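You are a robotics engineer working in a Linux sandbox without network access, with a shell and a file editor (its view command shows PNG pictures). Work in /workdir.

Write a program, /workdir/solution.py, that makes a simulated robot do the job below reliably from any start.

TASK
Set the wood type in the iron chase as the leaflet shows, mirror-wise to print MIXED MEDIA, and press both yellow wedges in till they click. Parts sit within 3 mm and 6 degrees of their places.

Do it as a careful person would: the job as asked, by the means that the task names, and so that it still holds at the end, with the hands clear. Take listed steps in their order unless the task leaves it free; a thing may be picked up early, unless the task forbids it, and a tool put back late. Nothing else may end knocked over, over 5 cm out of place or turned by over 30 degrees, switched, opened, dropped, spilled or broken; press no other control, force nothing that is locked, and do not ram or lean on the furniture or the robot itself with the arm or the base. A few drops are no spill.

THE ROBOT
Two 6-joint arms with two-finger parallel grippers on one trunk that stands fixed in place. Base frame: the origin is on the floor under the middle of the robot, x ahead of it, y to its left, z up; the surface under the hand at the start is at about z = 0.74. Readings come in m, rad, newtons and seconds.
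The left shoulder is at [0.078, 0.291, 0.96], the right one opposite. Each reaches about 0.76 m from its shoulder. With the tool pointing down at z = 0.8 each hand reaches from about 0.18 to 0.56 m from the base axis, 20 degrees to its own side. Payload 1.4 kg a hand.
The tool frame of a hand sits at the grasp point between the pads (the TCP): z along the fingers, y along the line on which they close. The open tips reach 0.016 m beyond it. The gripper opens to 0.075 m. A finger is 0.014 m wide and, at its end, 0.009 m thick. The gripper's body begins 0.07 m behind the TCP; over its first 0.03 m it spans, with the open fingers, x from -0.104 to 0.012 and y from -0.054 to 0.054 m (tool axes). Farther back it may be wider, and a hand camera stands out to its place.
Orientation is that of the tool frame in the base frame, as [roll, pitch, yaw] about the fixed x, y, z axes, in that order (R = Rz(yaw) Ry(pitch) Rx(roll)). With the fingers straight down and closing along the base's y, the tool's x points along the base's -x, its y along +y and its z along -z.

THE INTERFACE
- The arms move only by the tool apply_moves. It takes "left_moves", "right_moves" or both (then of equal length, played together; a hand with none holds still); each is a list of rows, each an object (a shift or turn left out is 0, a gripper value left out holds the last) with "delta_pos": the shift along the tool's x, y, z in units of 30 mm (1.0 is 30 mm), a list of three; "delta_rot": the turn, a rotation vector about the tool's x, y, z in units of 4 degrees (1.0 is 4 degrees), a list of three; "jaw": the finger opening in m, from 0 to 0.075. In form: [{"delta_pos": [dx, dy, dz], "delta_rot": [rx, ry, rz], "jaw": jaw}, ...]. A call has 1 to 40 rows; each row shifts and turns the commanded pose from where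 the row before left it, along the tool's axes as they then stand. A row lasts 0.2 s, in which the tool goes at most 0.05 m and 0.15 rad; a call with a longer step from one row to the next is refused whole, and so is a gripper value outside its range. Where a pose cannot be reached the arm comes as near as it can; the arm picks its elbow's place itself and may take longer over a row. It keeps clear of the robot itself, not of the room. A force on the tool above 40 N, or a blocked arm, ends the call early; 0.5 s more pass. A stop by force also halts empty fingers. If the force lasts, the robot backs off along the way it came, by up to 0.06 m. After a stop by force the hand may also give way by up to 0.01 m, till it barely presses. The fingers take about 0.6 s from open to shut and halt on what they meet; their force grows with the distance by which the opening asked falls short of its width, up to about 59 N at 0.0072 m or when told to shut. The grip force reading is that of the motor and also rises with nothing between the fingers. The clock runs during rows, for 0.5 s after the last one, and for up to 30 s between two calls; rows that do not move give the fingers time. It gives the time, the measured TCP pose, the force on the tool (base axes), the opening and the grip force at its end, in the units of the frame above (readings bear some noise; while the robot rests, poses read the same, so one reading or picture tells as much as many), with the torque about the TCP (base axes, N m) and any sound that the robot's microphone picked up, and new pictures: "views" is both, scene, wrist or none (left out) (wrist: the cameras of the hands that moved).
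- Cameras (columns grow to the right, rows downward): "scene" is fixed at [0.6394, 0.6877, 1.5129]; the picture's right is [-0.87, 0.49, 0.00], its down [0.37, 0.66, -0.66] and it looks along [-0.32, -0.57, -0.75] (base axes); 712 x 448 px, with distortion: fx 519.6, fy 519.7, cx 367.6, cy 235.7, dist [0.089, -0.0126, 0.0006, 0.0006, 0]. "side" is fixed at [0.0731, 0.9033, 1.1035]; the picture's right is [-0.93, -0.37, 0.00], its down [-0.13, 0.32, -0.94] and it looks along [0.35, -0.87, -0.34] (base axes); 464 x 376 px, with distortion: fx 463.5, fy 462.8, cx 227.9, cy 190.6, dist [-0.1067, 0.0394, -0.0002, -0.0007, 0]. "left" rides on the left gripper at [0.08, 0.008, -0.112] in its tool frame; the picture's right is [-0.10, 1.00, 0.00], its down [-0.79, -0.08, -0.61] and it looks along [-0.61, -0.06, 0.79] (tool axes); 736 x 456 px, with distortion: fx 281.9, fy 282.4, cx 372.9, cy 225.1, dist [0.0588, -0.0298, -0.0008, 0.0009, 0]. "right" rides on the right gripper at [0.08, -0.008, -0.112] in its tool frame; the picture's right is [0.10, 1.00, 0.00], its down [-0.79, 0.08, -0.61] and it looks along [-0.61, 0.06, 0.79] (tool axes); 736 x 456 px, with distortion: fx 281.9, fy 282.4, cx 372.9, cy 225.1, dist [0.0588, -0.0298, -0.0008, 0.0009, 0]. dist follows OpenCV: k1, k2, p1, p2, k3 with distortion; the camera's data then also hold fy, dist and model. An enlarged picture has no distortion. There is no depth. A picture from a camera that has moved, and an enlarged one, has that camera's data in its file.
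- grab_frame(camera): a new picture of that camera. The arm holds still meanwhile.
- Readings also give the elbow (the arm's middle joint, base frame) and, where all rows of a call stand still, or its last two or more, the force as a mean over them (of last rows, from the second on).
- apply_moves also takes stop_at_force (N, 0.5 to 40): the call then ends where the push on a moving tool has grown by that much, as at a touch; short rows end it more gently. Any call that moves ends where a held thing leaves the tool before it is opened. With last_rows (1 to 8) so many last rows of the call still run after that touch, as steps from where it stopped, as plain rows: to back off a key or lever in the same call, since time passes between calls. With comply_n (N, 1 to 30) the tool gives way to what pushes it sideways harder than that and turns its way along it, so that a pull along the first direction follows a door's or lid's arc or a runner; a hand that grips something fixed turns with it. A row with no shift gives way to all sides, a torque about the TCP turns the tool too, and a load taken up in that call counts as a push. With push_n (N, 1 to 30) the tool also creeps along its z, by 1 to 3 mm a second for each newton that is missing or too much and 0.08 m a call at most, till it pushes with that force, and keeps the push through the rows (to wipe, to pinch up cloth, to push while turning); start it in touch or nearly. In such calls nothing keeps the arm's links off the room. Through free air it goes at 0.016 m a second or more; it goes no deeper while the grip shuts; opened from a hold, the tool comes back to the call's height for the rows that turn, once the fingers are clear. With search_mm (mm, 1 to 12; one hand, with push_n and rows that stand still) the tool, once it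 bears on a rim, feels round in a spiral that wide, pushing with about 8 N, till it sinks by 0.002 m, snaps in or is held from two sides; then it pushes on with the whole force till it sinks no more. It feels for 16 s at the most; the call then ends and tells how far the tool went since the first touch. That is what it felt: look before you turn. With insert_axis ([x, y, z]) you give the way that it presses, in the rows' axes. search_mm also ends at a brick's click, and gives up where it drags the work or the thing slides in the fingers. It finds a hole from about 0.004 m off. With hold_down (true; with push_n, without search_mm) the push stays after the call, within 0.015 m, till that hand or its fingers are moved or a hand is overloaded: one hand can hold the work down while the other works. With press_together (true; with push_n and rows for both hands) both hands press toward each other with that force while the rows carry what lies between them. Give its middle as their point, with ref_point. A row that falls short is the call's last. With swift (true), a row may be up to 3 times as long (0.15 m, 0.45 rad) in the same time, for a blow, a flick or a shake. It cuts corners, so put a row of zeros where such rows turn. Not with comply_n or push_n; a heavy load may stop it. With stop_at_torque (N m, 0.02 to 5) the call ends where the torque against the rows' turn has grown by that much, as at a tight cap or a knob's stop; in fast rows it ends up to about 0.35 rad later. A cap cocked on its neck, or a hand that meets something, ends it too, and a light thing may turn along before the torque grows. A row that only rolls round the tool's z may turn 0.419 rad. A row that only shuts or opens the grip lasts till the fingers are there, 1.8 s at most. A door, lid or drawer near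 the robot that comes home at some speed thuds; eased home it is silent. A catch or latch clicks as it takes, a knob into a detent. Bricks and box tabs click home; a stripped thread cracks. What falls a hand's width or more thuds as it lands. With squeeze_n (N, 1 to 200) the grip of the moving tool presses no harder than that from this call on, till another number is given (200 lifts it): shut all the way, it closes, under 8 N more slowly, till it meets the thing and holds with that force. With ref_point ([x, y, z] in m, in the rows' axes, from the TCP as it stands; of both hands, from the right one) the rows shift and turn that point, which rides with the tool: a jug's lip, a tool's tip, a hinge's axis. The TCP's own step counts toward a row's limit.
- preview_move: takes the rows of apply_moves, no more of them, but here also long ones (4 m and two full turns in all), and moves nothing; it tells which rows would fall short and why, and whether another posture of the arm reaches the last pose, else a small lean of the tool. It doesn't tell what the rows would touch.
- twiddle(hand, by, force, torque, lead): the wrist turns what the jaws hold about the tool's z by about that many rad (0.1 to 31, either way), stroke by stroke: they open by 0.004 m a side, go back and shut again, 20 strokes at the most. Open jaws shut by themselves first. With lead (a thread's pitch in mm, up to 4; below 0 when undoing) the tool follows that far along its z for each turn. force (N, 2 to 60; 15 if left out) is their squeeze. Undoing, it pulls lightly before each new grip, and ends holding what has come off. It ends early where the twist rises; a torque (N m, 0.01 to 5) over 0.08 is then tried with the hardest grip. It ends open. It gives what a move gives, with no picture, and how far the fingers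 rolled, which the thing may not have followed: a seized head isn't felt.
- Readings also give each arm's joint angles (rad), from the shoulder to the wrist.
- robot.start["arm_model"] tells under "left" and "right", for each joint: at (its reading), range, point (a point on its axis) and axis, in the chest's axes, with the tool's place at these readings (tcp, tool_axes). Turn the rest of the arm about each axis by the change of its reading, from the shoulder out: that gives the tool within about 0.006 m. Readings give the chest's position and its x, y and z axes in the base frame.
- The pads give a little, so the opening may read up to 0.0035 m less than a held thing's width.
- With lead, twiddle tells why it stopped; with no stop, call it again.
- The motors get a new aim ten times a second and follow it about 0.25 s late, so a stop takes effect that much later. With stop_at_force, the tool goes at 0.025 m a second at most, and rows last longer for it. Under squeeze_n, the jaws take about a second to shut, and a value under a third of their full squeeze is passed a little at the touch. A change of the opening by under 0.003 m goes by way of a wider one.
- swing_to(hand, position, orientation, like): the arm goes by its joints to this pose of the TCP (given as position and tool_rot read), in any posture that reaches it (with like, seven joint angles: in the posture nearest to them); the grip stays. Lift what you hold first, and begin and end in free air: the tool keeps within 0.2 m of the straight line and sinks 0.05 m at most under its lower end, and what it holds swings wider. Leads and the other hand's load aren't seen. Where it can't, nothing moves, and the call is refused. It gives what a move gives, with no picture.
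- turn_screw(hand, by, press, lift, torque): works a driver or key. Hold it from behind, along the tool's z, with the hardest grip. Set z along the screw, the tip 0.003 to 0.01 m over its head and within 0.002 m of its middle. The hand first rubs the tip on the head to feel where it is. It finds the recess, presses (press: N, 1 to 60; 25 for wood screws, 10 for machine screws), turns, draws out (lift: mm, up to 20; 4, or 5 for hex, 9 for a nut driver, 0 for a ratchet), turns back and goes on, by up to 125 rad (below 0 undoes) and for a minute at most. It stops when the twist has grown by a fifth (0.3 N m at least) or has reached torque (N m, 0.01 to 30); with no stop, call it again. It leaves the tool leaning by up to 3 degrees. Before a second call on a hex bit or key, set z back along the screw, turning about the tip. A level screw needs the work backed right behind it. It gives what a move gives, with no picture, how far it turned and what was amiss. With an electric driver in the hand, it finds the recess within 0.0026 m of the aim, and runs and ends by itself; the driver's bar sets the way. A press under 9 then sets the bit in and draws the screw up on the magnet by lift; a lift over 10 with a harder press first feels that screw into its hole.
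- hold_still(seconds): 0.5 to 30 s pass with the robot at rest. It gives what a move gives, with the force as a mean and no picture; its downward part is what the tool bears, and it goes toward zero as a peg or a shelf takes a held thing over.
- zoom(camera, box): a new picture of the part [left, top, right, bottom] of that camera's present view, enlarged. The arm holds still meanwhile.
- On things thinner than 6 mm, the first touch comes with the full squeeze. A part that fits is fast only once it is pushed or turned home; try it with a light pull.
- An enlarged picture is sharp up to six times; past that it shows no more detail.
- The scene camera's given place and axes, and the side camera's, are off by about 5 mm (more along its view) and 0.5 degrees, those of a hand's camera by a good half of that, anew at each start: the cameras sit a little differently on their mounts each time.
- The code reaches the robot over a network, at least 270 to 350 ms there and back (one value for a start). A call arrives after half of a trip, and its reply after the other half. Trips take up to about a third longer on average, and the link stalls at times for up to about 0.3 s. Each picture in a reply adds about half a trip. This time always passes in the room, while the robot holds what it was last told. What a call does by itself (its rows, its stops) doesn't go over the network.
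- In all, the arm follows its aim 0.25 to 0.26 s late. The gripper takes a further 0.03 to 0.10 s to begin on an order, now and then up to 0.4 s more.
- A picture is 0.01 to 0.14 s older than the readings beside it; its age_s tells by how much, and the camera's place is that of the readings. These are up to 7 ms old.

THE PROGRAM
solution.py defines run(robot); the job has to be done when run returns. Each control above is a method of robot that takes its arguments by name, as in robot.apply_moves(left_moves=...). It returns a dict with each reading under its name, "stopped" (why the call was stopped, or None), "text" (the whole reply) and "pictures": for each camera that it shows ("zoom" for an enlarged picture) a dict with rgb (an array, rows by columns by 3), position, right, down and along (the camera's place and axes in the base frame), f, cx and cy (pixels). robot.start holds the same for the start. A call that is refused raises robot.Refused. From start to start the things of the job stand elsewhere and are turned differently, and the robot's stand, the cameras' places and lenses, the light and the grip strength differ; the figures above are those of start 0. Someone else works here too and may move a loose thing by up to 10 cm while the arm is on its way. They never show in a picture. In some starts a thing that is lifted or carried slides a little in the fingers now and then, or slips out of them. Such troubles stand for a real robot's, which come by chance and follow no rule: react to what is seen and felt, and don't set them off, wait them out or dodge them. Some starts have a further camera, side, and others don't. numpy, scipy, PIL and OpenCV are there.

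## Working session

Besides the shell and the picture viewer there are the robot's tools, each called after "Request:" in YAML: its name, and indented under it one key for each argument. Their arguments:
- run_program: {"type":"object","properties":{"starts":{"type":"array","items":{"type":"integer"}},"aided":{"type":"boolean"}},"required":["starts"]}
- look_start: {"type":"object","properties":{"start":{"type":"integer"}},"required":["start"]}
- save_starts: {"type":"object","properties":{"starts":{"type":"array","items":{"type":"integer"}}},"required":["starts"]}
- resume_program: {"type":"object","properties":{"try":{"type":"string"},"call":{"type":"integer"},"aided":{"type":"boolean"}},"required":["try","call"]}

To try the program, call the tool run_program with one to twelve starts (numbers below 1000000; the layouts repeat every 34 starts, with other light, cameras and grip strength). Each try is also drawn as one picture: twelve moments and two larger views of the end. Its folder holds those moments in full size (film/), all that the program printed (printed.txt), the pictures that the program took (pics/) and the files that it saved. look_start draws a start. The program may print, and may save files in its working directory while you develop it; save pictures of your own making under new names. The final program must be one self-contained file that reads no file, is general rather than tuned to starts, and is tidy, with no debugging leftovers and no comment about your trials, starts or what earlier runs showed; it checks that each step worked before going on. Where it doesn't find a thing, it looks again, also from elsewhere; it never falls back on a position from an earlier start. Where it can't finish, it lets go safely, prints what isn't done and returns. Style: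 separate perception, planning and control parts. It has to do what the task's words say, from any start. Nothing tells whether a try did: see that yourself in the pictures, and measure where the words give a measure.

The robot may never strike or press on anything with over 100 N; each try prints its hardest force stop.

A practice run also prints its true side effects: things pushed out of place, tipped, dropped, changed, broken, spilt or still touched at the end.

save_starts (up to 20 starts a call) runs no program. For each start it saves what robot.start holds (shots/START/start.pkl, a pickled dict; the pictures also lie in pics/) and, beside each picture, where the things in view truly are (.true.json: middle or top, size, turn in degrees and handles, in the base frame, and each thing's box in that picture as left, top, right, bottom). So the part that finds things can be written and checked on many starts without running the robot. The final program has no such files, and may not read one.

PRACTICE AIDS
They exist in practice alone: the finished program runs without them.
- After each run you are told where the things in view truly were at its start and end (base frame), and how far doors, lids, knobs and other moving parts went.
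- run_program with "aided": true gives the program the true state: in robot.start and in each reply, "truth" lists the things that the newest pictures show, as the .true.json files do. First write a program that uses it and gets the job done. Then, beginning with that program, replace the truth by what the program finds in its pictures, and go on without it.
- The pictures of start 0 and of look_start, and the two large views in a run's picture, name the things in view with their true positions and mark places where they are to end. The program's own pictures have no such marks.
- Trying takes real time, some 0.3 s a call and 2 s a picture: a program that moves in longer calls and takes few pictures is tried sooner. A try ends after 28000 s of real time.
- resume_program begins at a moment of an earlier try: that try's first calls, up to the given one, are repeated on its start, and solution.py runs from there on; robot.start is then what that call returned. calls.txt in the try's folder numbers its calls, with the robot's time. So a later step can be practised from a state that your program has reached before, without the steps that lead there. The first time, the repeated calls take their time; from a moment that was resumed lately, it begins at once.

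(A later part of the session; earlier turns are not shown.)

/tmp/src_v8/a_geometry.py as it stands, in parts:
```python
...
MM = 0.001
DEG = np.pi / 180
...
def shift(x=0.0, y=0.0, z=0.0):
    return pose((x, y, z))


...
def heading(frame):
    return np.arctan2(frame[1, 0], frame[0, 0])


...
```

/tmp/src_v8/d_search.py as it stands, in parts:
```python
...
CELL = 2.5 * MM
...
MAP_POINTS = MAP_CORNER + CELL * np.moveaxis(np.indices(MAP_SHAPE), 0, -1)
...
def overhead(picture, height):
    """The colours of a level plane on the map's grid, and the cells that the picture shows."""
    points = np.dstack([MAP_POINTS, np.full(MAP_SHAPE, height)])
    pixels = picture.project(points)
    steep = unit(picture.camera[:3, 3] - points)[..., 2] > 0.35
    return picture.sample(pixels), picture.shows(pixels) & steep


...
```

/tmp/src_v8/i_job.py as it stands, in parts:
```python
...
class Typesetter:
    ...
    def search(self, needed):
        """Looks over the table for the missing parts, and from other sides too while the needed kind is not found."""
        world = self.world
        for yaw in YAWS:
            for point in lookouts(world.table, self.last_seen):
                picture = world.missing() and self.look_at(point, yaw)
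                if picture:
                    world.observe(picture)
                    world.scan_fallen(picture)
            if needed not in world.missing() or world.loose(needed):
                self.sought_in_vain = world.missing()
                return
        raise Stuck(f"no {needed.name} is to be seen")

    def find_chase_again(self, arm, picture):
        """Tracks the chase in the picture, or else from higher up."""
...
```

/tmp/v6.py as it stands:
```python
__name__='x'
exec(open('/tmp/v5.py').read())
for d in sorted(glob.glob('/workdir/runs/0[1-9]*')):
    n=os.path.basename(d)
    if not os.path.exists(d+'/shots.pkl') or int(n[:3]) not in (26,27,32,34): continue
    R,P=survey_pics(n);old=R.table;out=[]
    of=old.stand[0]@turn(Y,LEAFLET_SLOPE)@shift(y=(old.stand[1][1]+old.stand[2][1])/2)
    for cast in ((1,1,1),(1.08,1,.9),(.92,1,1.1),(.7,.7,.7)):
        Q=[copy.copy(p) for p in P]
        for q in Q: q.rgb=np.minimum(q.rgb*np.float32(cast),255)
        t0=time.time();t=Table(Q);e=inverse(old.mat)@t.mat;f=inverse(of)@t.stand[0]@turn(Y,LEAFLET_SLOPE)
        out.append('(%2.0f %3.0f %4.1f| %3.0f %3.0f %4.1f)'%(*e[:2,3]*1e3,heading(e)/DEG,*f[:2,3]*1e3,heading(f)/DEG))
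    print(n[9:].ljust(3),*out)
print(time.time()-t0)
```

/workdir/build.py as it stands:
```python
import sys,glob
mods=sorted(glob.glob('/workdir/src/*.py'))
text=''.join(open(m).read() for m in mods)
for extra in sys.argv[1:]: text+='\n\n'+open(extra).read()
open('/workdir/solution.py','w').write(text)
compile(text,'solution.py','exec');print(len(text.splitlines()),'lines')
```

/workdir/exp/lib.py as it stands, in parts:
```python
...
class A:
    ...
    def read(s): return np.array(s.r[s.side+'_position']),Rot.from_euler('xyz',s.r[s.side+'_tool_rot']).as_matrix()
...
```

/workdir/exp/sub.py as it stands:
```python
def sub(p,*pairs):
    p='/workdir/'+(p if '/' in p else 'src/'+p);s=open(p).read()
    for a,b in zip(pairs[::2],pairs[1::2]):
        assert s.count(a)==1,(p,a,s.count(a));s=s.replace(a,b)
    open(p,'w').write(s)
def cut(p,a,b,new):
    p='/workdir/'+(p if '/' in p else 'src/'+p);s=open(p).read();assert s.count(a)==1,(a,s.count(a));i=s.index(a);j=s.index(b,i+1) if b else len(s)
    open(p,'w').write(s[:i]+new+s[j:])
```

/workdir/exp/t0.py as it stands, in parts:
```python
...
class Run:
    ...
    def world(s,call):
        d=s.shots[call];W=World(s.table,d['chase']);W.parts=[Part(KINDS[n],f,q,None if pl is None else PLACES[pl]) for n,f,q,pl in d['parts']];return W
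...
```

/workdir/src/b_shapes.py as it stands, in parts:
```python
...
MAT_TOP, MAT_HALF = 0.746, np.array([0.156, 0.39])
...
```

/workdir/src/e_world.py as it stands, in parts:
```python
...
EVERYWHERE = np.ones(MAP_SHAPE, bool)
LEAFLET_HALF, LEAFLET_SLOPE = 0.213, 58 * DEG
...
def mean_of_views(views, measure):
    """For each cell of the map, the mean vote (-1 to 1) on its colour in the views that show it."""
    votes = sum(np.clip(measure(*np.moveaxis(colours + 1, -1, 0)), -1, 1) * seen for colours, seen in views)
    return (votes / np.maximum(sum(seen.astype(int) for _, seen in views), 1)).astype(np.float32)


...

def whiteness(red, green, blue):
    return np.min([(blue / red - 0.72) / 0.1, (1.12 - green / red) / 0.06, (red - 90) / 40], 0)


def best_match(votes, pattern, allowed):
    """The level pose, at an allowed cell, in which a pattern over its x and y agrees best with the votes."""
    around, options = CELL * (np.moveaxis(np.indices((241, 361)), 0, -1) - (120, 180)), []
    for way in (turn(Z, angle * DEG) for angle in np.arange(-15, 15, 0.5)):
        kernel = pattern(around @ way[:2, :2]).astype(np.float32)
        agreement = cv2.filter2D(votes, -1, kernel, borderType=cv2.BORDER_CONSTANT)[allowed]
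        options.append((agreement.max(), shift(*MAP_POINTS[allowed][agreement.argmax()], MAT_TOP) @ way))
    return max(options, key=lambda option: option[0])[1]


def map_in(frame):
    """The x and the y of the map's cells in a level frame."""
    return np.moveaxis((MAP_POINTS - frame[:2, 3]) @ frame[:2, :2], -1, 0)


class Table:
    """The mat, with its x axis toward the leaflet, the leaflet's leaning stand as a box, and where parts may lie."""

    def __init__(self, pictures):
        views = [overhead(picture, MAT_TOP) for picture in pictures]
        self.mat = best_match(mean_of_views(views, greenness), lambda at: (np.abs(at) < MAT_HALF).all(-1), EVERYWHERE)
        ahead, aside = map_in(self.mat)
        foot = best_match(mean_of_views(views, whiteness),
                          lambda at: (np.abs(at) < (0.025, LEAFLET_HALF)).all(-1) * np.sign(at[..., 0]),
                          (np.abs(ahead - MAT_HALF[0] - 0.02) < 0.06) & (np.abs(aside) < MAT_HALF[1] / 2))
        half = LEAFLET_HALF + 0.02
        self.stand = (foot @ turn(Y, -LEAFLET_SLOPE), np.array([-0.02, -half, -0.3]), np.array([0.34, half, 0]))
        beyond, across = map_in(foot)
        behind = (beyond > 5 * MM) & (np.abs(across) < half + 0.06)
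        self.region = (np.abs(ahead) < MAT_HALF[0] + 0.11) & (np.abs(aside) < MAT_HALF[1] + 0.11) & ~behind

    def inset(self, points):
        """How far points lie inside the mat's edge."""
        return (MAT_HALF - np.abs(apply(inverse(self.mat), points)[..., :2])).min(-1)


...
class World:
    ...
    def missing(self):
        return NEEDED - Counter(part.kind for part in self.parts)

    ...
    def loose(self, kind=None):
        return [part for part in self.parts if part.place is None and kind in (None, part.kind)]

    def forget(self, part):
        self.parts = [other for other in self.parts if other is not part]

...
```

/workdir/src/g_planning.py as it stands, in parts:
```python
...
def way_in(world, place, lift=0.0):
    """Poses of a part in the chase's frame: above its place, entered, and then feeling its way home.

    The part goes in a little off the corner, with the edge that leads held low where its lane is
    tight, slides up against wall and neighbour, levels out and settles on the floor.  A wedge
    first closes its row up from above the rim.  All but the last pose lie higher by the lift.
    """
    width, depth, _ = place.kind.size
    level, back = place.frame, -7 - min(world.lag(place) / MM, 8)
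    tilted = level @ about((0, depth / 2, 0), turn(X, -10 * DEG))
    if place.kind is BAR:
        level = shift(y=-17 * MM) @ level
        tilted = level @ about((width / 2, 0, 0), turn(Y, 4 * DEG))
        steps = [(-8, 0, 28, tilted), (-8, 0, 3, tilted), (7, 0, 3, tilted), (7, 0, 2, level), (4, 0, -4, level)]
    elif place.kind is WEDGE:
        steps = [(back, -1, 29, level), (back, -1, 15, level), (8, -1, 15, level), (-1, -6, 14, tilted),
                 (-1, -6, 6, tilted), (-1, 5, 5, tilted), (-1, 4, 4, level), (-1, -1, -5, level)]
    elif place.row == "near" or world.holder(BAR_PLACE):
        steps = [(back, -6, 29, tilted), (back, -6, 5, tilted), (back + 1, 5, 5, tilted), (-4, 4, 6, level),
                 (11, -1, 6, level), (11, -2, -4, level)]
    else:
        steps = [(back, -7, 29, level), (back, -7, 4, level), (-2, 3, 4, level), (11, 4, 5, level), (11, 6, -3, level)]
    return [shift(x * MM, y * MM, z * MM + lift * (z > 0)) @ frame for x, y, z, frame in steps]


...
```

```bash
cd /workdir; export OMP_NUM_THREADS=1 OPENBLAS_NUM_THREADS=1; python3 - <<'E'
exec(open('/workdir/exp/sub.py').read())
cut('src/e_world.py','def whiteness(red, green, blue):','        half = LEAFLET_HALF + 0.02','''def whiteness(red, green, blue):
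    return np.min([(blue / red - 0.72) / 0.25, (1.16 - green / red) / 0.1, (red - 70) / 70], 0)


def mat_pattern(x, y):
    return (np.abs(x) < MAT_HALF[0]) & (np.abs(y) < MAT_HALF[1])


def leaflet_pattern(x, y):
    """Plus one on the lowest strip of the leaflet, and minus one before that strip and beside it."""
    strip, along = (x > 0) & (x < 0.025), np.abs(y) < LEAFLET_HALF
    return np.sign(x) * along * (np.abs(x) < 0.025) - strip * ~along * (np.abs(y) < LEAFLET_HALF + 0.08)


def best_match(votes, pattern, headings, allowed):
    """The level pose, at an allowed cell, in which a pattern over its x and y agrees best with the votes."""
    around, options = CELL * (np.indices((241, 361)).T - (120, 180)), []
    for way in (turn(Z, angle) for angle in headings):
        kernel = pattern(*(around @ way[:2, :2]).T).astype(np.float32)
        agreement = cv2.filter2D(votes, -1, kernel, borderType=cv2.BORDER_CONSTANT)[allowed]
        options.append((agreement.max(), shift(*MAP_POINTS[allowed][agreement.argmax()], MAT_TOP) @ way))
    return max(options, key=lambda option: option[0])[1]


def map_in(frame):
    """The x and the y of the map's cells in a level frame."""
    return np.moveaxis((MAP_POINTS - frame[:2, 3]) @ frame[:2, :2], -1, 0)


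class Table:
    """The mat, with its x axis toward the leaflet, the leaflet's leaning stand as a box, and where parts may lie."""

    def __init__(self, pictures):
        views = [overhead(picture, MAT_TOP) for picture in pictures]
        self.mat = best_match(mean_of_views(views, greenness), mat_pattern, np.arange(-15, 15, 0.5) * DEG, EVERYWHERE)
        ahead, aside = map_in(self.mat)
        foot = best_match(mean_of_views(views, whiteness), leaflet_pattern, [heading(self.mat)],
                          (np.abs(ahead - MAT_HALF[0] - 0.02) < 0.06) & (np.abs(aside) < MAT_HALF[1] / 2))
''')
E
python3 /tmp/v6.py
```

```text
13  (-3  -1  0.1|   4   1  0.1) (-3  -1  0.1|   6  -1  0.1) (-0  -1  0.1| -11   3  0.1) (-3  -1  0.1|   1  -1  0.1)
15  ( 1  -0 -0.9|   2   6 -0.9) (-2   0 -0.9|   4   6 -0.9) ( 0  -3 -0.9| -37 -144 -0.9) ( 1  -0 -0.9|   2   6 -0.9)
37  ( 0  -0 -0.1|   2   2 -0.1) ( 0  -0 -0.1|   3   7 -0.1) ( 0  -0 -0.1|  -0  -1 -0.1) ( 0  -0 -0.1|   2   2 -0.1)
38  ( 2  -0  0.3|  -0  -4  0.3) ( 2  -0  0.3|  10  -2  0.3) ( 2  -0  0.3| -15   6  0.3) ( 2  -0  0.3|  -0  -4  0.3)
39  (-3   2  0.2|  -2  19  0.2) (-3   2  0.2|  16   9  0.2) (-0   2 -0.3|  -5 -33 -0.3) (-3   2  0.2|  -2  19  0.2)
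43  (-1  -2  0.2|  -5   0  0.2) (-1  -2  0.2|   3  -0  0.2) (-1  -2  0.2| -15 -67  0.2) (-1  -2  0.2|  -2  -0  0.2)
48  (-3  -5  0.2|  -4  -4  0.2) (-3  -2  0.2|   3  -1  0.2) (-3  -5  0.2| -18 164  0.2) (-3  -5  0.2|  -2  -1  0.2)
52  ( 0  -5  0.0|   2   0  0.0) ( 0  -5  0.0|   5   0  0.0) ( 0  -5  0.0| -25 100  0.0) ( 0  -5  0.0|   2   0  0.0)
34  ( 1  -2 -0.1|  12   4 -0.1) ( 1  -2 -0.1|  14   1 -0.1) ( 1  -2 -0.1|  -4 -16 -0.1) ( 1  -2 -0.1|  12   4 -0.1)
35  (-2  -0 -0.3|   1   0 -0.3) (-2  -0 -0.3|   9   0 -0.3) (-2  -0 -0.3|  -9   0 -0.3) (-2  -0 -0.3|   1   3 -0.3)
36  ( 0   1 -0.4|  -4   3 -0.4) ( 0   1 -0.4|   4   6 -0.4) ( 0   1  0.1| -14  -7  0.1) ( 0   1 -0.4|  -1   6 -0.4)
40  ( 1   3  0.2|   4  -3  0.2) ( 1   3  0.2|   6  -3  0.2) ( 1   3  0.2| -14  12  0.2) ( 1   3  0.2|   4  -3  0.2)
41  ( 0  -1  0.2|   3   1  0.2) ( 0  -1  0.2|  11   1  0.2) ( 0  -1  0.2| -14 -140  0.2) ( 0  -1  0.2|   1   1  0.2)
42  ( 0   3  0.2|   8   0  0.2) ( 0   3  0.2|  13   1  0.2) ( 0   3  0.2|  -7  -0  0.2) ( 0   3  0.2|   8   0  0.2)
44  ( 1  -0 -0.2|  -0   2 -0.2) ( 1   2 -0.2|   7  -0 -0.2) ( 1  -0  0.3| -15   1  0.3) ( 1  -0 -0.2|  -0   2 -0.2)
45  (-1   0 -0.5|   0   4 -0.5) (-1   0 -0.5|  17  -1 -0.5) ( 1   0 -0.5|  -5 -81 -0.5) (-1   0 -0.5|   2   1 -0.5)
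46  (-2  -0  0.1|   7  24  0.1) (-2  -0  0.1|  24  11  0.1) (-2  -0  0.1|  -6 -23  0.1) (-2  -0  0.1|   7  24  0.1)
47  (-2   0 -0.7|  -0   1 -0.7) (-2   0 -0.7|   5   1 -0.7) (-2   0 -0.7| -15  11 -0.7) (-2   0 -0.7|  -0   1 -0.7)
49  ( 1  -2 -0.3|   3   2 -0.3) ( 1  -2 -0.3|   3   2 -0.3) ( 1  -2 -0.3| -39 -143 -0.3) ( 1  -2 -0.3|   3   2 -0.3)
50  (-0   3 -0.3|   6   2 -0.3) (-0   3 -0.3|   8   2 -0.3) (-0   3  0.2| -10 -10  0.2) (-0   3 -0.3|   5  -1 -0.3)
51  ( 1  -1 -0.0|   2   3 -0.0) (-2  -1 -0.0|  12   0 -0.0) ( 1  -1 -0.0| -11   3 -0.0) ( 1  -1 -0.0|   2   3 -0.0)
53  (-1   1 -0.0|  -1   2 -0.0) (-1   4 -0.0|   7  -0 -0.0) (-1   1 -0.0| -16   9 -0.0) (-1   1 -0.0|  -1   2 -0.0)
21  ( 1 148 -0.2|  -3  66 -0.2) ( 1 148 -0.2|   4  63 -0.2) ( 1 148 -0.2| -11  59 -0.2) ( 1 148 -0.2|  -3  66 -0.2)
0.8433444499969482
```

```bash
cd /workdir; export OMP_NUM_THREADS=1 OPENBLAS_NUM_THREADS=1; python3 - <<'E'
exec(open('/workdir/exp/sub.py').read())
sub('src/e_world.py','''    return np.min([(blue / red - 0.72) / 0.25, (1.16 - green / red) / 0.1, (red - 70) / 70], 0)''','''    return np.maximum(np.min([(blue / red - 0.74) / 0.2, (1.16 - green / red) / 0.1, (red - 70) / 70], 0), -0.2)''')
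E
python3 /tmp/v6.py
```

```text
13  (-3  -1  0.1|   4  -1  0.1) (-3  -1  0.1|   6  -1  0.1) (-0  -1  0.1|  -4  -2  0.1) (-3  -1  0.1|   4  -1  0.1)
15  ( 1  -0 -0.9|   2   6 -0.9) (-2   0 -0.9|   7   3 -0.9) ( 0  -3 -0.9|  -1   6 -0.9) ( 1  -0 -0.9|   2   6 -0.9)
37  ( 0  -0 -0.1|   2   2 -0.1) ( 0  -0 -0.1|   8   7 -0.1) ( 0  -0 -0.1|  -0  -1 -0.1) ( 0  -0 -0.1|   2   2 -0.1)
38  ( 2  -0  0.3|   2  -4  0.3) ( 2  -0  0.3| -46 175  0.3) ( 2  -0  0.3|  -3  -2  0.3) ( 2  -0  0.3|   2  -4  0.3)
39  (-3   2  0.2|  13   4  0.2) (-3   2  0.2|  18   4  0.2) (-0   2 -0.3|   3  14 -0.3) (-3   2  0.2|  11   6  0.2)
43  (-1  -2  0.2|  -2  -0  0.2) (-1  -2  0.2|   3  -3  0.2) (-1  -2  0.2|  -5   0  0.2) (-1  -2  0.2|   3  -0  0.2)
48  (-3  -5  0.2|   1  -1  0.2) (-3  -2  0.2|   6  -1  0.2) (-3  -5  0.2|  -7  -6  0.2) (-3  -5  0.2|   1  -1  0.2)
52  ( 0  -5  0.0|   2   0  0.0) ( 0  -5  0.0|  15   0  0.0) ( 0  -5  0.0|  -3   0  0.0) ( 0  -5  0.0|   2   0  0.0)
34  ( 1  -2 -0.1|   9   4 -0.1) ( 1  -2 -0.1|  17   4 -0.1) ( 1  -2 -0.1|   9   1 -0.1) ( 1  -2 -0.1|   9   1 -0.1)
35  (-2  -0 -0.3|   1   0 -0.3) (-2  -0 -0.3|   9  -2 -0.3) (-2  -0 -0.3|  -9   0 -0.3) (-2  -0 -0.3|   4   0 -0.3)
36  ( 0   1 -0.4|   1   6 -0.4) ( 0   1 -0.4|   4   3 -0.4) ( 0   1  0.1| -11  -7  0.1) ( 0   1 -0.4|   1   3 -0.4)
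40  ( 1   3  0.2|   6  -3  0.2) ( 1   3  0.2|  11   2  0.2) ( 1   3  0.2|   4  -3  0.2) ( 1   3  0.2|   6  -3  0.2)
41  ( 0  -1  0.2|   1   1  0.2) ( 0  -1  0.2|  11  -1  0.2) ( 0  -1  0.2|  -2   1  0.2) ( 0  -1  0.2|   1   1  0.2)
42  ( 0   3  0.2|   8   0  0.2) ( 0   3  0.2|  18   1  0.2) ( 0   3  0.2|  -7  -0  0.2) ( 0   3  0.2|   8   0  0.2)
44  ( 1  -0 -0.2|   5   2 -0.2) ( 1   2 -0.2|  38 -87 -0.2) ( 1  -0  0.3|  -5   2  0.3) ( 1  -0 -0.2|   2   2 -0.2)
45  (-1   0 -0.5|  12   1 -0.5) (-1   0 -0.5|  22  -1 -0.5) ( 1   0 -0.5|   7   1 -0.5) (-1   0 -0.5|  12   1 -0.5)
46  (-2  -0  0.1|   7  22  0.1) (-2  -0  0.1|  31 -101  0.1) (-2  -0  0.1|   7   4  0.1) (-2  -0  0.1|   7  19  0.1)
47  (-2   0 -0.7|   2   4 -0.7) (-2   0 -0.7|   7   1 -0.7) (-2   0 -0.7|  -5   1 -0.7) (-2   0 -0.7|   2   4 -0.7)
49  ( 1  -2 -0.3|   3   2 -0.3) ( 1  -2 -0.3|   6   2 -0.3) ( 1  -2 -0.3|   1   2 -0.3) ( 1  -2 -0.3|   3   2 -0.3)
50  (-0   3 -0.3|   5  -1 -0.3) (-0   3 -0.3|  11   4 -0.3) (-0   3  0.2|   0  -1  0.2) (-0   3 -0.3|   5  -1 -0.3)
51  ( 1  -1 -0.0|   2   0 -0.0) (-2  -1 -0.0|  12  -2 -0.0) ( 1  -1 -0.0|  -8   3 -0.0) ( 1  -1 -0.0|   2   0 -0.0)
53  (-1   1 -0.0|   2   2 -0.0) (-1   4 -0.0|   9  -0 -0.0) (-1   1 -0.0| -13   4 -0.0) (-1   1 -0.0|   2   2 -0.0)
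21  ( 1 148 -0.2|   1  63 -0.2) ( 1 148 -0.2|   6  63 -0.2) ( 1 148 -0.2|  -9  63 -0.2) ( 1 148 -0.2|  -1  63 -0.2)
0.8934199810028076
```

```bash
cd /workdir; export OMP_NUM_THREADS=1 OPENBLAS_NUM_THREADS=1; python3 - <<'E'
exec(open('/workdir/exp/sub.py').read())
sub('src/e_world.py','(blue / red - 0.74) / 0.2','(blue / red - 0.7) / 0.2','np.array([0.34, half, 0])','np.array([0.34, half, 3 * MM])')
sub('src/i_job.py','''        """Looks over the table for the missing parts, and from other sides too while the needed kind is not found."""''',
'''        """Looks over the table for the missing parts.

        While the needed kind is not found, it looks from other sides and takes no loose part as known.
        """''',
'''                self.sought_in_vain = world.missing()
                return
''','''                self.sought_in_vain = world.missing()
                return
            for part in world.loose():
                world.forget(part)
''')
E
python3 /tmp/v6.py | cut -c1-130; awk 'length>120{print FILENAME":"FNR": "length}' src/*.py; grep -n 'Table\|table' exp/t_plan.py
```

```text
13  (-3  -1  0.1|   4  -1  0.1) (-3  -1  0.1|   6  -1  0.1) (-0  -1  0.1|  -9  -2  0.1) (-3  -1  0.1|   4  -1  0.1)
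15  ( 1  -0 -0.9|   2   6 -0.9) (-2   0 -0.9|   4   6 -0.9) ( 0  -3 -0.9|  -1   6 -0.9) ( 1  -0 -0.9|   2   6 -0.9)
37  ( 0  -0 -0.1|   2   2 -0.1) ( 0  -0 -0.1|   5   4 -0.1) ( 0  -0 -0.1|  -0  -1 -0.1) ( 0  -0 -0.1|   2  -1 -0.1)
38  ( 2  -0  0.3|  -0  -2  0.3) ( 2  -0  0.3|  10  -2  0.3) ( 2  -0  0.3|  -3  -4  0.3) ( 2  -0  0.3|  -0  -2  0.3)
39  (-3   2  0.2|  11   6  0.2) (-3   2  0.2|  18   1  0.2) (-0   2 -0.3|  -2 -18 -0.3) (-3   2  0.2|  11   4  0.2)
43  (-1  -2  0.2|  -2  -0  0.2) (-1  -2  0.2|   3  -3  0.2) (-1  -2  0.2|  -7   0  0.2) (-1  -2  0.2|   3  -0  0.2)
48  (-3  -5  0.2|  -2  -1  0.2) (-3  -2  0.2|   3  -1  0.2) (-3  -5  0.2|  -9  -9  0.2) (-3  -5  0.2|   1  -1  0.2)
52  ( 0  -5  0.0|   0   0  0.0) ( 0  -5  0.0|  10   0  0.0) ( 0  -5  0.0|  -5   3  0.0) ( 0  -5  0.0|   0   0  0.0)
34  ( 1  -2 -0.1|   9   4 -0.1) ( 1  -2 -0.1|  14   4 -0.1) ( 1  -2 -0.1|   9   1 -0.1) ( 1  -2 -0.1|  12   1 -0.1)
35  (-2  -0 -0.3|   1   0 -0.3) (-2  -0 -0.3|   6  -2 -0.3) (-2  -0 -0.3|  -9   0 -0.3) (-2  -0 -0.3|   1   3 -0.3)
36  ( 0   1 -0.4|  -1   3 -0.4) ( 0   1 -0.4|   4   3 -0.4) ( 0   1  0.1| -11  -4  0.1) ( 0   1 -0.4|   1   3 -0.4)
40  ( 1   3  0.2|   4  -3  0.2) ( 1   3  0.2|  11   2  0.2) ( 1   3  0.2|   1  -5  0.2) ( 1   3  0.2|   4  -3  0.2)
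41  ( 0  -1  0.2|   1   1  0.2) ( 0  -1  0.2|  11  -1  0.2) ( 0  -1  0.2| -14 -140  0.2) ( 0  -1  0.2|   1   1  0.2)
42  ( 0   3  0.2|   8   0  0.2) ( 0   3  0.2|  16   1  0.2) ( 0   3  0.2|  -7  -0  0.2) ( 0   3  0.2|   8   0  0.2)
44  ( 1  -0 -0.2|   2   2 -0.2) ( 1   2 -0.2|  10  -0 -0.2) ( 1  -0  0.3|  -8   2  0.3) ( 1  -0 -0.2|  -0   2 -0.2)
45  (-1   0 -0.5|  12   1 -0.5) (-1   0 -0.5|  20  -1 -0.5) ( 1   0 -0.5|  -3 -74 -0.5) (-1   0 -0.5|  12   1 -0.5)
46  (-2  -0  0.1|   7  19  0.1) (-2  -0  0.1|  24  11  0.1) (-2  -0  0.1|  -6 -21  0.1) (-2  -0  0.1|   7  19  0.1)
47  (-2   0 -0.7|  -0   1 -0.7) (-2   0 -0.7|   5   4 -0.7) (-2   0 -0.7|  -8   1 -0.7) (-2   0 -0.7|  -0   1 -0.7)
49  ( 1  -2 -0.3|   1   5 -0.3) ( 1  -2 -0.3|   6   2 -0.3) ( 1  -2 -0.3|   1   2 -0.3) ( 1  -2 -0.3|   3   2 -0.3)
50  (-0   3 -0.3|   5  -1 -0.3) (-0   3 -0.3|   8   2 -0.3) (-0   3  0.2|  -7  -5  0.2) (-0   3 -0.3|   5  -1 -0.3)
51  ( 1  -1 -0.0|   2   0 -0.0) (-2  -1 -0.0|  12  -2 -0.0) ( 1  -1 -0.0|  -8   3 -0.0) ( 1  -1 -0.0|   2   0 -0.0)
53  (-1   1 -0.0|  -1   2 -0.0) (-1   4 -0.0|   7  -0 -0.0) (-1   1 -0.0| -13   6 -0.0) (-1   1 -0.0|  -1  -1 -0.0)
21  ( 1 148 -0.2|  -1  63 -0.2) ( 1 148 -0.2|   4  63 -0.2) ( 1 148 -0.2|  -9  58 -0.2) ( 1 148 -0.2|  -1  63 -0.2)
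0.7924280166625977
5:    T=Table.__new__(Table);T.half=np.array([.158,.39])
```

```bash
cd /workdir; export OMP_NUM_THREADS=1 OPENBLAS_NUM_THREADS=1; python3 build.py; python3 exp/dry.py 13 | tail -3; python3 build.py exp/dev.py
```

```text
2348 lines
The type is set and both wedges have clicked.
13 rows 2791 calls 283 pics 157 cpu 18
2465 lines
```

Request:
run_program:
  starts: [21]
  aided: true

```text
start 21: the program ran to its end; ended at 1015 s after 496 calls; force stops 0; side effects: none; picture: runs/035_start21/film.png
truly, at the start (base frame, m): iron chase middle [0.432, 0.1, 0.754], turned -90.0 degrees; letter m block middle [0.604, 0.21, 0.758], turned -78.0 degrees; letter i block middle [0.469, -0.041, 0.758], turned -70.0 degrees; letter x block middle [0.321, 0.36, 0.756], turned 150.0 degrees; letter e block middle [0.418, -0.289, 0.758], turned -120.0 degrees; letter d block middle [0.315, 0.268, 0.755], turned 158.0 degrees; red diamond block middle [0.554, -0.278, 0.758], turned -95.0 degrees; blue star block middle [0.51, -0.159, 0.758], turned -65.0 degrees; letter m block middle [0.627, 0.314, 0.758], turned 164.0 degrees; letter e block middle [0.625, -0.219, 0.758], turned 148.0 degrees; letter d block middle [0.423, 0.277, 0.758], turned -44.0 degrees; letter i block middle [0.304, -0.043, 0.752], turned 142.0 degrees; letter a block middle [0.426, 0.451, 0.758], turned 80.0 degrees; spacing bar middle [0.599, 0.061, 0.752], turned -102.0 degrees; yellow wedge middle [0.524, 0.462, 0.756], turned -159.0 degrees; yellow wedge middle [0.458, -0.134, 0.756], turned -156.0 degrees
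truly, at the end (base frame, m): iron chase middle [0.433, 0.099, 0.754], turned -90.0 degrees; letter m block middle [0.462, 0.024, 0.763], turned -90.0 degrees; letter i block middle [0.404, 0.134, 0.763], turned -90.0 degrees; letter x block middle [0.462, 0.074, 0.763], turned 90.0 degrees; letter e block middle [0.462, 0.101, 0.763], turned -90.0 degrees; letter d block middle [0.403, 0.112, 0.763], turned -90.0 degrees; red diamond block middle [0.462, 0.159, 0.763], turned -90.0 degrees; blue star block middle [0.403, 0.021, 0.763], turned 90.0 degrees; letter m block middle [0.403, 0.055, 0.763], turned -90.0 degrees; letter e block middle [0.403, 0.085, 0.763], turned -90.0 degrees; letter d block middle [0.462, 0.128, 0.763], turned -90.0 degrees; letter i block middle [0.462, 0.05, 0.763], turned 90.0 degrees; letter a block middle [0.404, 0.159, 0.763], turned -90.0 degrees; spacing bar middle [0.433, 0.099, 0.757], turned 90.0 degrees; yellow wedge middle [0.462, 0.185, 0.762], turned 90.0 degrees; yellow wedge middle [0.404, 0.185, 0.762], turned -90.0 degrees
Setback: the yellow wedge does not go in.
The type is set and both wedges have clicked.
```

```bash
cd /workdir; n=$(grep -n 'does not go in' runs/035_start21/log.txt | head -1 | cut -d: -f1); sed -n "$((n-44)),\$p" runs/035_start21/log.txt | grep -v 'measure -> SET\|fit_chase' | cut -c1-200 | head -90; echo; for r in runs/02[567]_* runs/03[25]_*; do grep -H 'track_chase.*yellow wedge' $r/log.txt | awk -F'inchase' '{print substr($1,6,12), $2}' | awk '{z=$4+0; if (z<28) print}' ; done | cut -c1-110
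```

```text
#430 . move r 20 gap 29.7 F [1.3, -0.1, -0.6]
#431 . move l 27 gap 53.9 F [-3.3, 6.3, -0.7]
#432 measure -> yellow wedge score 0.83 share 1.00 change [1.3 -2.1 6.3 -1. 0.6 0.2]
#432 identify -> yellow wedge 0.84 1.00 (415.8 -55.2 750.1 | -3.2 -1.0 y23.8)
#432 measure -> yellow wedge score 0.83 share 1.00 change [1.3 -2.1 6.3 -1. 0.6 0.2]
#433 . move l 4 gap 53.9 F [-2.6, 3.2, 1.8]
#434 . move l 2 gap 53.9 F [-3.1, 3.9, -0.8]
#434 settle -> [-1.8 1.7 2. 0.3 -0.1 0.2]
#435 measure -> yellow wedge score 0.82 share 1.00 change [2.2 2. 0. 0.3 -0.3 0.4]
#436 . move l 5 gap 53.9 F [-2.3, 4.3, 1.0]
#437 . move l 3 gap 53.9 F [-2.7, 3.4, -0.1]
#438 . move l 3 gap 53.9 F [-5.4, 5.3, 0.4]
#438 settle -> [-2. 0.9 -0.9 0.1 -0. -0.1]
#439 . move l 3 gap 36.3 F [0.6, -0.5, -0.6]
#440 . move l 5 gap 36.3 F [-1.3, 2.5, -2.4]
#441 fit_held -> score 0.96 share 0.80 change [-2.6 -0.1 -1.2 -0. 1. -0.1]
#441 set_in (-83.6 -26.9 5.0 | 0.0 -0.0 y0.0)
#442 . move l 40 gap 36.3 F [0.0, -0.1, -0.9]
#443 . move l 1 gap 36.3 F [4.6, -0.3, -0.9]
#443 line_up
#444 fit_held -> score 0.91 share 0.80 change [0.1 0. 0.3 0.2 0. 0. ]
#444 track_chase True [0.2 3.3 0.8 0.1 -0.4 -0. ] yellow wedge inchase(-94.3 -28.3 44.2 | -0.2 0.6 y0.2) TRUE(-93.0 -29.0 44.5 | tilt 1 y180)
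#445 . move l 3 gap 36.3 F [-0.8, -0.7, 2.8]
#446 . move l 2 gap 36.3 F [3.3, -0.1, -2.2]
#446 settle -> [-0.1 0.6 -0.9 -0. 0.2 0. ]
#447 . move l 40 gap 36.3 F [-3.9, 0.3, 3.3]
#448 . move l 32 gap 36.3 F [0.5, 3.5, 13.2]
#449 fit_held -> score 0.93 share 0.56 change [-0.6 0. 0. 0.2 1.5 -0. ]
#449 track_chase True [1.6 -1.9 -3. 0.4 0.2 -0.3] yellow wedge inchase(-84.4 -22.0 17.9 | -0.5 -0.3 y0.2) TRUE(-83.0 -23.0 17.5 | tilt 1 y180)
#450 . move l 6 gap 36.3 F [2.3, -0.7, -2.2]
#450 line_up
#451 fit_held -> score 0.84 share 0.81 change [1. -0.2 0.8 -0. -1.8 0.2]
#451 track_chase True [-1.9 1.6 2.4 0.4 -0.2 0.3] yellow wedge inchase(-90.2 -26.1 32.9 | -0.3 -1.9 y-0.1) TRUE(-90.0 -27.0 31.5 | tilt 1 y179)
#452 . move l 2 gap 36.3 F [2.7, 0.1, 0.3]
#452 settle -> [-0.6 0.7 -1.2 0.1 0.3 0.2]
#453 . move l 40 gap 36.3 F [-4.2, 0.4, 5.2]
#454 . move l 32 gap 36.3 F [0.4, 3.0, 14.1]
#455 fit_held -> score 0.92 share 0.59 change [-0.8 0.1 -0.6 -0. 1.5 -0.3]
#455 track_chase True [2. -1.5 -2.5 -0.2 0.2 -0.3] yellow wedge inchase(-84.3 -19.5 17.9 | 0.5 -0.2 y-0.2) TRUE(-84.0 -20.0 17.5 | tilt 2 y180)
#456 . move l 6 gap 36.3 F [0.2, -0.5, -1.2]
#456 !! Setback the yellow wedge does not go in
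#456 unload
#456 put_down
#456 route -> vias 1
#457 . move l 31 gap 36.3 F [0.5, 0.0, 0.7]
#458 fit_held -> score 0.94 share 0.80 change [0.2 0. -0.6 -0.1 -1.1 -0. ]
#459 . move l 5 gap 36.3 F [0.4, -0.6, 1.3]
#460 . move l 5 gap 36.3 F [0.8, -0.8, 4.0]
#460 let_go
#461 . move l 3 gap 51.7 F [1.3, 0.1, -0.9]
#462 . move l 4 gap 51.7 F [-0.7, 0.2, -2.3]
#463 track_chase True [1. -0.8 0.7 -0.3 0. 0.5]
#463 measure -> yellow wedge score 0.87 share 1.00 change [2.4 2.1 1.6 1.7 0. -0.5]
#463 advance ==== 14 yellow wedge cpu 74
#463 plan_move -> yellow wedge left cost 0.6 pitch -5 tool(x[-1. 0. 0.1] y[0. 1. 0.]) open 54 (394.5 261.8 747.6 | 1.7 0.0 y102.5) DIRECT
#463 take yellow wedge
#464 . move l 30 gap 54.3 F [-1.2, -0.7, 0.3]
#465 track_chase True [-3.7 2. 1.4 0.2 0. -0.2]
#465 measure -> yellow wedge score 0.91 share 1.00 change [0.7 -4.2 -1.2 -0.9 -0. 0.9]
#465 identify -> yellow wedge 0.91 1.00 (398.6 263.4 746.2 | -0.1 -0.0 y103.1)
#465 measure -> yellow wedge score 0.91 share 1.00 change [0.7 -4.2 -1.2 -0.9 -0. 0.9]
#466 . move l 4 gap 54.3 F [0.4, 0.0, 2.0]
#466 settle -> [0.3 -1.6 -1.6 -0.1 0.1 -0.3]
#467 measure -> yellow wedge score 0.91 share 1.00 change [-0.6 0.3 -1.5 -0.5 0.2 -0.4]
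#468 . move l 5 gap 54.3 F [2.9, -0.2, 0.9]
#469 . move l 3 gap 54.3 F [2.5, -1.4, -0.9]
#469 settle -> [0.7 1.4 0.9 0.1 -0.1 0.3]
#470 . move l 3 gap 36.6 F [-0.5, -0.2, 0.0]
#471 . move l 5 gap 36.6 F [-1.5, -0.7, -1.6]
#472 fit_held -> score 0.90 share 0.83 change [-0.1 0.1 -0.5 -0.2 0.3 -0.2]
#472 set_in (-83.6 -26.9 5.0 | 0.0 -0.0 y0.0)
#473 . move l 3 gap 36.6 F [-1.2, 0.8, 0.3]
#473 line_up
#474 fit_held -> score 0.89 share 0.83 change [-0. -0. 0.1 -0.2 0. -0. ]
#474 track_chase True [3.1 -1. 0.4 -0.4 -0.1 -0.4] yellow wedge inchase(-96.8 -23.8 46.3 | -0.9 0.0 y-179.5) TRUE(-97.0 -25.0 46.5 | tilt 1 y0)
#475 . move l 3 gap 36.6 F [0.5, 0.2, 0.8]
#475 settle -> [-0.9 0.4 0.4 -0.2 -0.1 0.2]
#476 . move l 40 gap 36.6 F [-4.6, 0.4, 0.3]
#477 . move l 32 gap 36.6 F [0.3, 1.1, 8.6]
#478 fit_held -> score 0.92 share 0.42 change [-0.5 0.1 1.4 0. -0.6 -0.1]
#478 track_chase True [0.4 -0. -1.3 0.3 -0. 0. ] yellow wedge inchase(-85.5 -29.5 8.3 | 1.3 -0.7 y179.9) TRUE(-86.0 -30.0 6.5 | tilt 1 y0)
#478 let_go
#479 . move l 3 gap 51.4 F [-2.9, 1.8, 3.2]
#480 . move l 4 gap 51.7 F [-1.8, 0.7, -1.5]
#481 track_chase True [-1.7 0.7 1.7 -0.3 -0. 0.2]
#481 inspect -> yellow wedge inchase(-84.9 -30.0 9.3 | 0.8 0.2 y-179.5) TRUE(-86.0 -30.0 6.5 | tilt 0 y0) place [-83.6 -26.9]
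#481 advance ==== 14 yellow wedge cpu 75
#481 press
#482 . move l 30 gap 0.1 F [-2.4, 1.6, 0.1]
#483 track_chase True [1.9 -3. -0.2 0.1 0.2 -0.1]

025_start11/ (-86.0 29.6 5.4 | 1.2 -0.9 y179.9) TRUE(-85.0 30.0 5.5 | tilt 1 y180)
025_start11/ (-87.9 -27.5 9.1 | 0.6 -2.9 y-179.8) TRUE(-86.0 -28.0 9.5 | tilt 2 y180)
025_start12/ (-84.2 30.4 8.6 | 0.7 0.2 y-179.5) TRUE(-84.0 31.0 9.5 | tilt 2 y1)
025_start12/ (-90.0 -28.7 6.8 | 1.1 3.3 y-0.1) TRUE(-85.0 -28.0 8.5 | tilt 2 y0)
025_start2/l (-84.8 29.8 7.0 | -0.1 0.6 y-179.8) TRUE(-85.0 30.0 7.5 | tilt 0 y0)
025_start2/l (-85.2 -26.9 6.2 | 0.1 -1.0 y179.8) TRUE(-84.0 -27.0 6.5 | tilt 1 y-1)
025_start7/l (-85.0 29.8 6.9 | 0.6 1.8 y180.0) TRUE(-86.1 30.0 6.5 | tilt 2 y180)
025_start7/l (-84.7 -29.0 8.3 | -0.8 -1.9 y-0.1) TRUE(-86.0 -29.0 7.5 | tilt 2 y0)
025_start8/l (-85.7 30.5 10.0 | -0.3 -0.2 y0.7) TRUE(-86.0 30.0 10.5 | tilt 1 y-179)
025_start8/l (-87.7 -27.6 9.1 | 0.7 -3.4 y180.0) TRUE(-86.0 -28.0 9.5 | tilt 2 y-1)
026_start13/ (-86.4 29.8 5.5 | -0.7 1.8 y-0.0) TRUE(-85.0 30.0 5.5 | tilt 0 y0)
026_start13/ (-83.5 -27.7 9.0 | 0.4 0.4 y-179.7) TRUE(-84.0 -28.0 9.5 | tilt 1 y180)
026_start15/ (-83.8 29.6 6.8 | -0.4 0.1 y0.3) TRUE(-85.5 29.5 7.5 | tilt 1 y180)
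026_start15/ (-84.8 -27.2 10.1 | 0.1 -0.6 y0.0) TRUE(-84.5 -27.5 10.5 | tilt 2 y180)
026_start37/ (-84.5 30.5 8.2 | -0.5 -0.8 y-0.1) TRUE(-84.8 30.8 8.5 | tilt 2 y0)
026_start37/ (-85.2 -30.1 8.3 | -0.3 -0.4 y0.1) TRUE(-86.1 -29.9 6.5 | tilt 0 y0)
026_start38/ (-83.6 30.8 11.6 | -0.8 -3.5 y0.3) TRUE(-84.1 31.1 11.5 | tilt 2 y-0)
026_start38/ (-84.4 -27.5 10.6 | -1.3 -0.3 y-0.2) TRUE(-84.1 -27.0 10.5 | tilt 2 y-180)
026_start39/ (-86.3 30.6 9.1 | -1.0 0.8 y0.1) TRUE(-85.0 31.0 8.5 | tilt 1 y180)
026_start39/ (-87.1 -27.2 8.2 | 0.3 2.6 y0.1) TRUE(-85.0 -27.0 8.5 | tilt 2 y180)
026_start43/ (-86.6 30.0 6.4 | -0.4 0.5 y0.1) TRUE(-86.0 30.0 7.5 | tilt 0 y0)
026_start43/ (-85.8 -27.9 8.5 | 0.2 2.4 y-0.1) TRUE(-85.0 -27.0 7.5 | tilt 2 y180)
026_start48/ (-86.9 29.4 6.7 | -0.5 0.3 y0.2) TRUE(-86.0 30.0 7.5 | tilt 1 y180)
026_start48/ (-85.0 -27.2 8.3 | 0.1 0.2 y179.8) TRUE(-85.0 -27.0 8.5 | tilt 1 y-0)
026_start52/ (-81.2 33.7 25.1 | 0.2 -0.4 y0.0) TRUE(-80.6 32.6 25.5 | tilt 2 y1)
026_start52/ (-87.1 30.8 12.1 | 0.1 1.3 y0.4) TRUE(-86.5 30.5 12.5 | tilt 0 y1)
026_start52/ (-85.6 -28.8 7.9 | 0.6 -0.0 y179.7) TRUE(-85.5 -29.5 6.5 | tilt 1 y0)
027_start34/ (-83.8 30.4 8.3 | -1.2 -0.6 y0.4) TRUE(-85.3 30.1 8.5 | tilt 1 y1)
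027_start34/ (-88.2 -27.4 10.2 | -0.6 3.2 y-0.1) TRUE(-86.3 -27.1 10.5 | tilt 2 y-0)
027_start35/ (-89.0 30.4 14.7 | 0.7 -1.7 y-179.8) TRUE(-88.0 31.0 15.5 | tilt 3 y1)
027_start35/ (-85.1 30.0 6.8 | 1.4 1.1 y-179.6) TRUE(-85.0 30.0 7.5 | tilt 2 y0)
027_start35/ (-89.3 -22.1 17.6 | -0.4 -4.0 y179.8) TRUE(-87.0 -22.0 17.5 | tilt 3 y0)
027_start35/ (-87.4 -27.4 8.8 | 0.1 -3.1 y179.7) TRUE(-85.0 -27.0 9.5 | tilt 2 y0)
027_start36/ (-84.8 29.8 7.2 | -0.1 -0.5 y-0.4) TRUE(-85.0 31.0 7.5 | tilt 1 y0)
027_start36/ (-85.4 -26.9 11.4 | 0.3 -2.2 y-179.9) TRUE(-84.0 -27.0 11.5 | tilt 1 y-1)
027_start40/ (-86.8 30.9 9.5 | -1.6 0.3 y0.3) TRUE(-86.0 31.0 9.5 | tilt 1 y0)
027_start40/ (-86.3 -27.3 8.4 | 0.2 2.6 y-0.2) TRUE(-85.0 -27.0 8.5 | tilt 2 y179)
027_start44/ (-86.3 30.6 10.0 | 0.0 0.7 y0.0) TRUE(-86.0 30.0 9.5 | tilt 0 y180)
027_start44/ (-84.2 -28.1 7.6 | -1.1 -1.8 y0.2) TRUE(-85.0 -28.0 7.5 | tilt 1 y0)
027_start45/ (-86.6 29.9 6.1 | 0.7 -2.5 y180.0) TRUE(-85.0 30.0 7.5 | tilt 1 y180)
027_start45/ (-87.7 -27.9 8.2 | 1.3 -2.4 y-179.7) TRUE(-86.0 -27.0 8.5 | tilt 2 y180)
032_start46/ (-84.6 29.7 6.6 | 0.8 0.5 y-179.7) TRUE(-85.0 29.0 7.5 | tilt 1 y0)
032_start46/ (-87.8 -29.0 6.4 | -0.6 1.9 y0.4) TRUE(-85.0 -29.0 6.5 | tilt 2 y0)
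032_start47/ (-86.8 29.7 5.1 | -1.1 2.5 y-0.4) TRUE(-86.0 30.0 5.5 | tilt 0 y0)
032_start47/ (-85.2 -28.7 7.0 | 0.7 -0.1 y-179.7) TRUE(-86.0 -29.0 7.5 | tilt 1 y180)
032_start49/ (-85.7 29.7 6.8 | 0.1 0.8 y0.4) TRUE(-85.5 29.5 7.5 | tilt 2 y180)
032_start49/ (-85.4 -27.3 7.0 | 0.2 0.1 y-0.2) TRUE(-84.5 -27.5 7.5 | tilt 1 y180)
032_start50/ (-81.7 30.2 5.2 | 0.1 -2.4 y-0.2) TRUE(-86.0 31.0 9.5 | tilt 2 y0)
032_start50/ (-84.9 -29.0 6.1 | -0.8 -0.6 y0.6) TRUE(-85.0 -28.0 6.5 | tilt 1 y-179)
032_start51/ (-86.3 30.1 7.9 | -0.6 1.7 y-0.3) TRUE(-85.0 30.0 8.5 | tilt 1 y180)
032_start51/ (-85.1 -27.5 9.5 | 0.4 -1.3 y179.7) TRUE(-84.0 -28.0 8.5 | tilt 1 y0)
032_start53/ (-85.8 30.9 9.2 | -0.3 1.0 y0.1) TRUE(-85.0 30.0 8.5 | tilt 1 y0)
032_start53/ (-84.2 -20.8 18.4 | -0.7 2.6 y-179.6) TRUE(-84.0 -21.0 17.5 | tilt 4 y0)
032_start53/ (-84.4 -19.7 18.4 | -1.3 0.1 y179.4) TRUE(-84.0 -20.0 17.5 | tilt 2 y-1)
032_start53/ (-86.1 -28.3 7.6 | -1.5 0.0 y0.2) TRUE(-86.0 -28.0 6.5 | tilt 1 y180)
035_start21/ (-85.6 30.1 7.9 | 0.3 -0.7 y-0.3) TRUE(-85.0 30.0 7.5 | tilt 1 y180)
035_start21/ (-84.4 -22.0 17.9 | -0.5 -0.3 y0.2) TRUE(-83.0 -23.0 17.5 | tilt 1 y180)
035_start21/ (-84.3 -19.5 17.9 | 0.5 -0.2 y-0.2) TRUE(-84.0 -20.0 17.5 | tilt 2 y180)
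035_start21/ (-85.5 -29.5 8.3 | 1.3 -0.7 y179.9) TRUE(-86.0 -30.0 6.5 | tilt 1 y0)
```

```bash
cd /workdir; python3 - <<'E'
exec(open('/workdir/exp/sub.py').read())
sub('src/g_planning.py','''(8, -1, 15, level), (-1, -6, 14, tilted),
                 (-1, -6, 6, tilted),''','''(8, -2, 15, level), (-1, -9, 14, tilted),
                 (-1, -9, 6, tilted),''')
E
python3 build.py exp/dev.py
cat > exp/check.py <<'E'
# measures a pasted "truly, at the end" line, or the last truth of an aided run, against the leaflet
import re,sys,numpy as np
ROWS={30.1:[('letter m',36),('letter i',17),('letter x',30),('letter e',25),('letter d',28),('red diamond',34),('yellow wedge',18.85)],
      -27.9:[('blue star',31),('letter m',36),('letter e',25),('letter d',28),('letter i',17),('letter a',33),('yellow wedge',18.85)]}
def check(T):
    (_,c,a),=[t for t in T if 'chase' in t[0]];R=np.array([[np.cos(np.radians(a)),np.sin(np.radians(a))],[-np.sin(np.radians(a)),np.cos(np.radians(a))]])
    P=[('spacing bar',1.4,1.1,3)]
    for y,row in ROWS.items():
        e=94.4
        for n,w in row: P.append((n,e-w/2,y,8 if 'wedge' in n else 9));e-=w
    worst=(0,'');wa=0
    for n,x,y,z in P:
        d,b=min((np.linalg.norm(np.r_[R@(p-c)[:2]*1e3-(x,y),(p-c)[2]*1e3-z]),b) for m,p,b in T if n in m)
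        per=360 if n in('letter m','letter e','letter d','letter a') else 180
        worst=max(worst,(round(d,1),n));wa=max(wa,abs((b-a+per/2)%per-per/2))
    return worst,wa
if __name__=='__main__':
    for l in sys.stdin:
        T=[(n.strip(),np.array(eval(p)),float(a)) for n,p,a in re.findall(r'([a-z ]+) middle (\[[^\]]*\]), turned (-?[\d.]+)',l)]
        if T: print(l[:8],check(T))
E
```

```text
2465 lines
```

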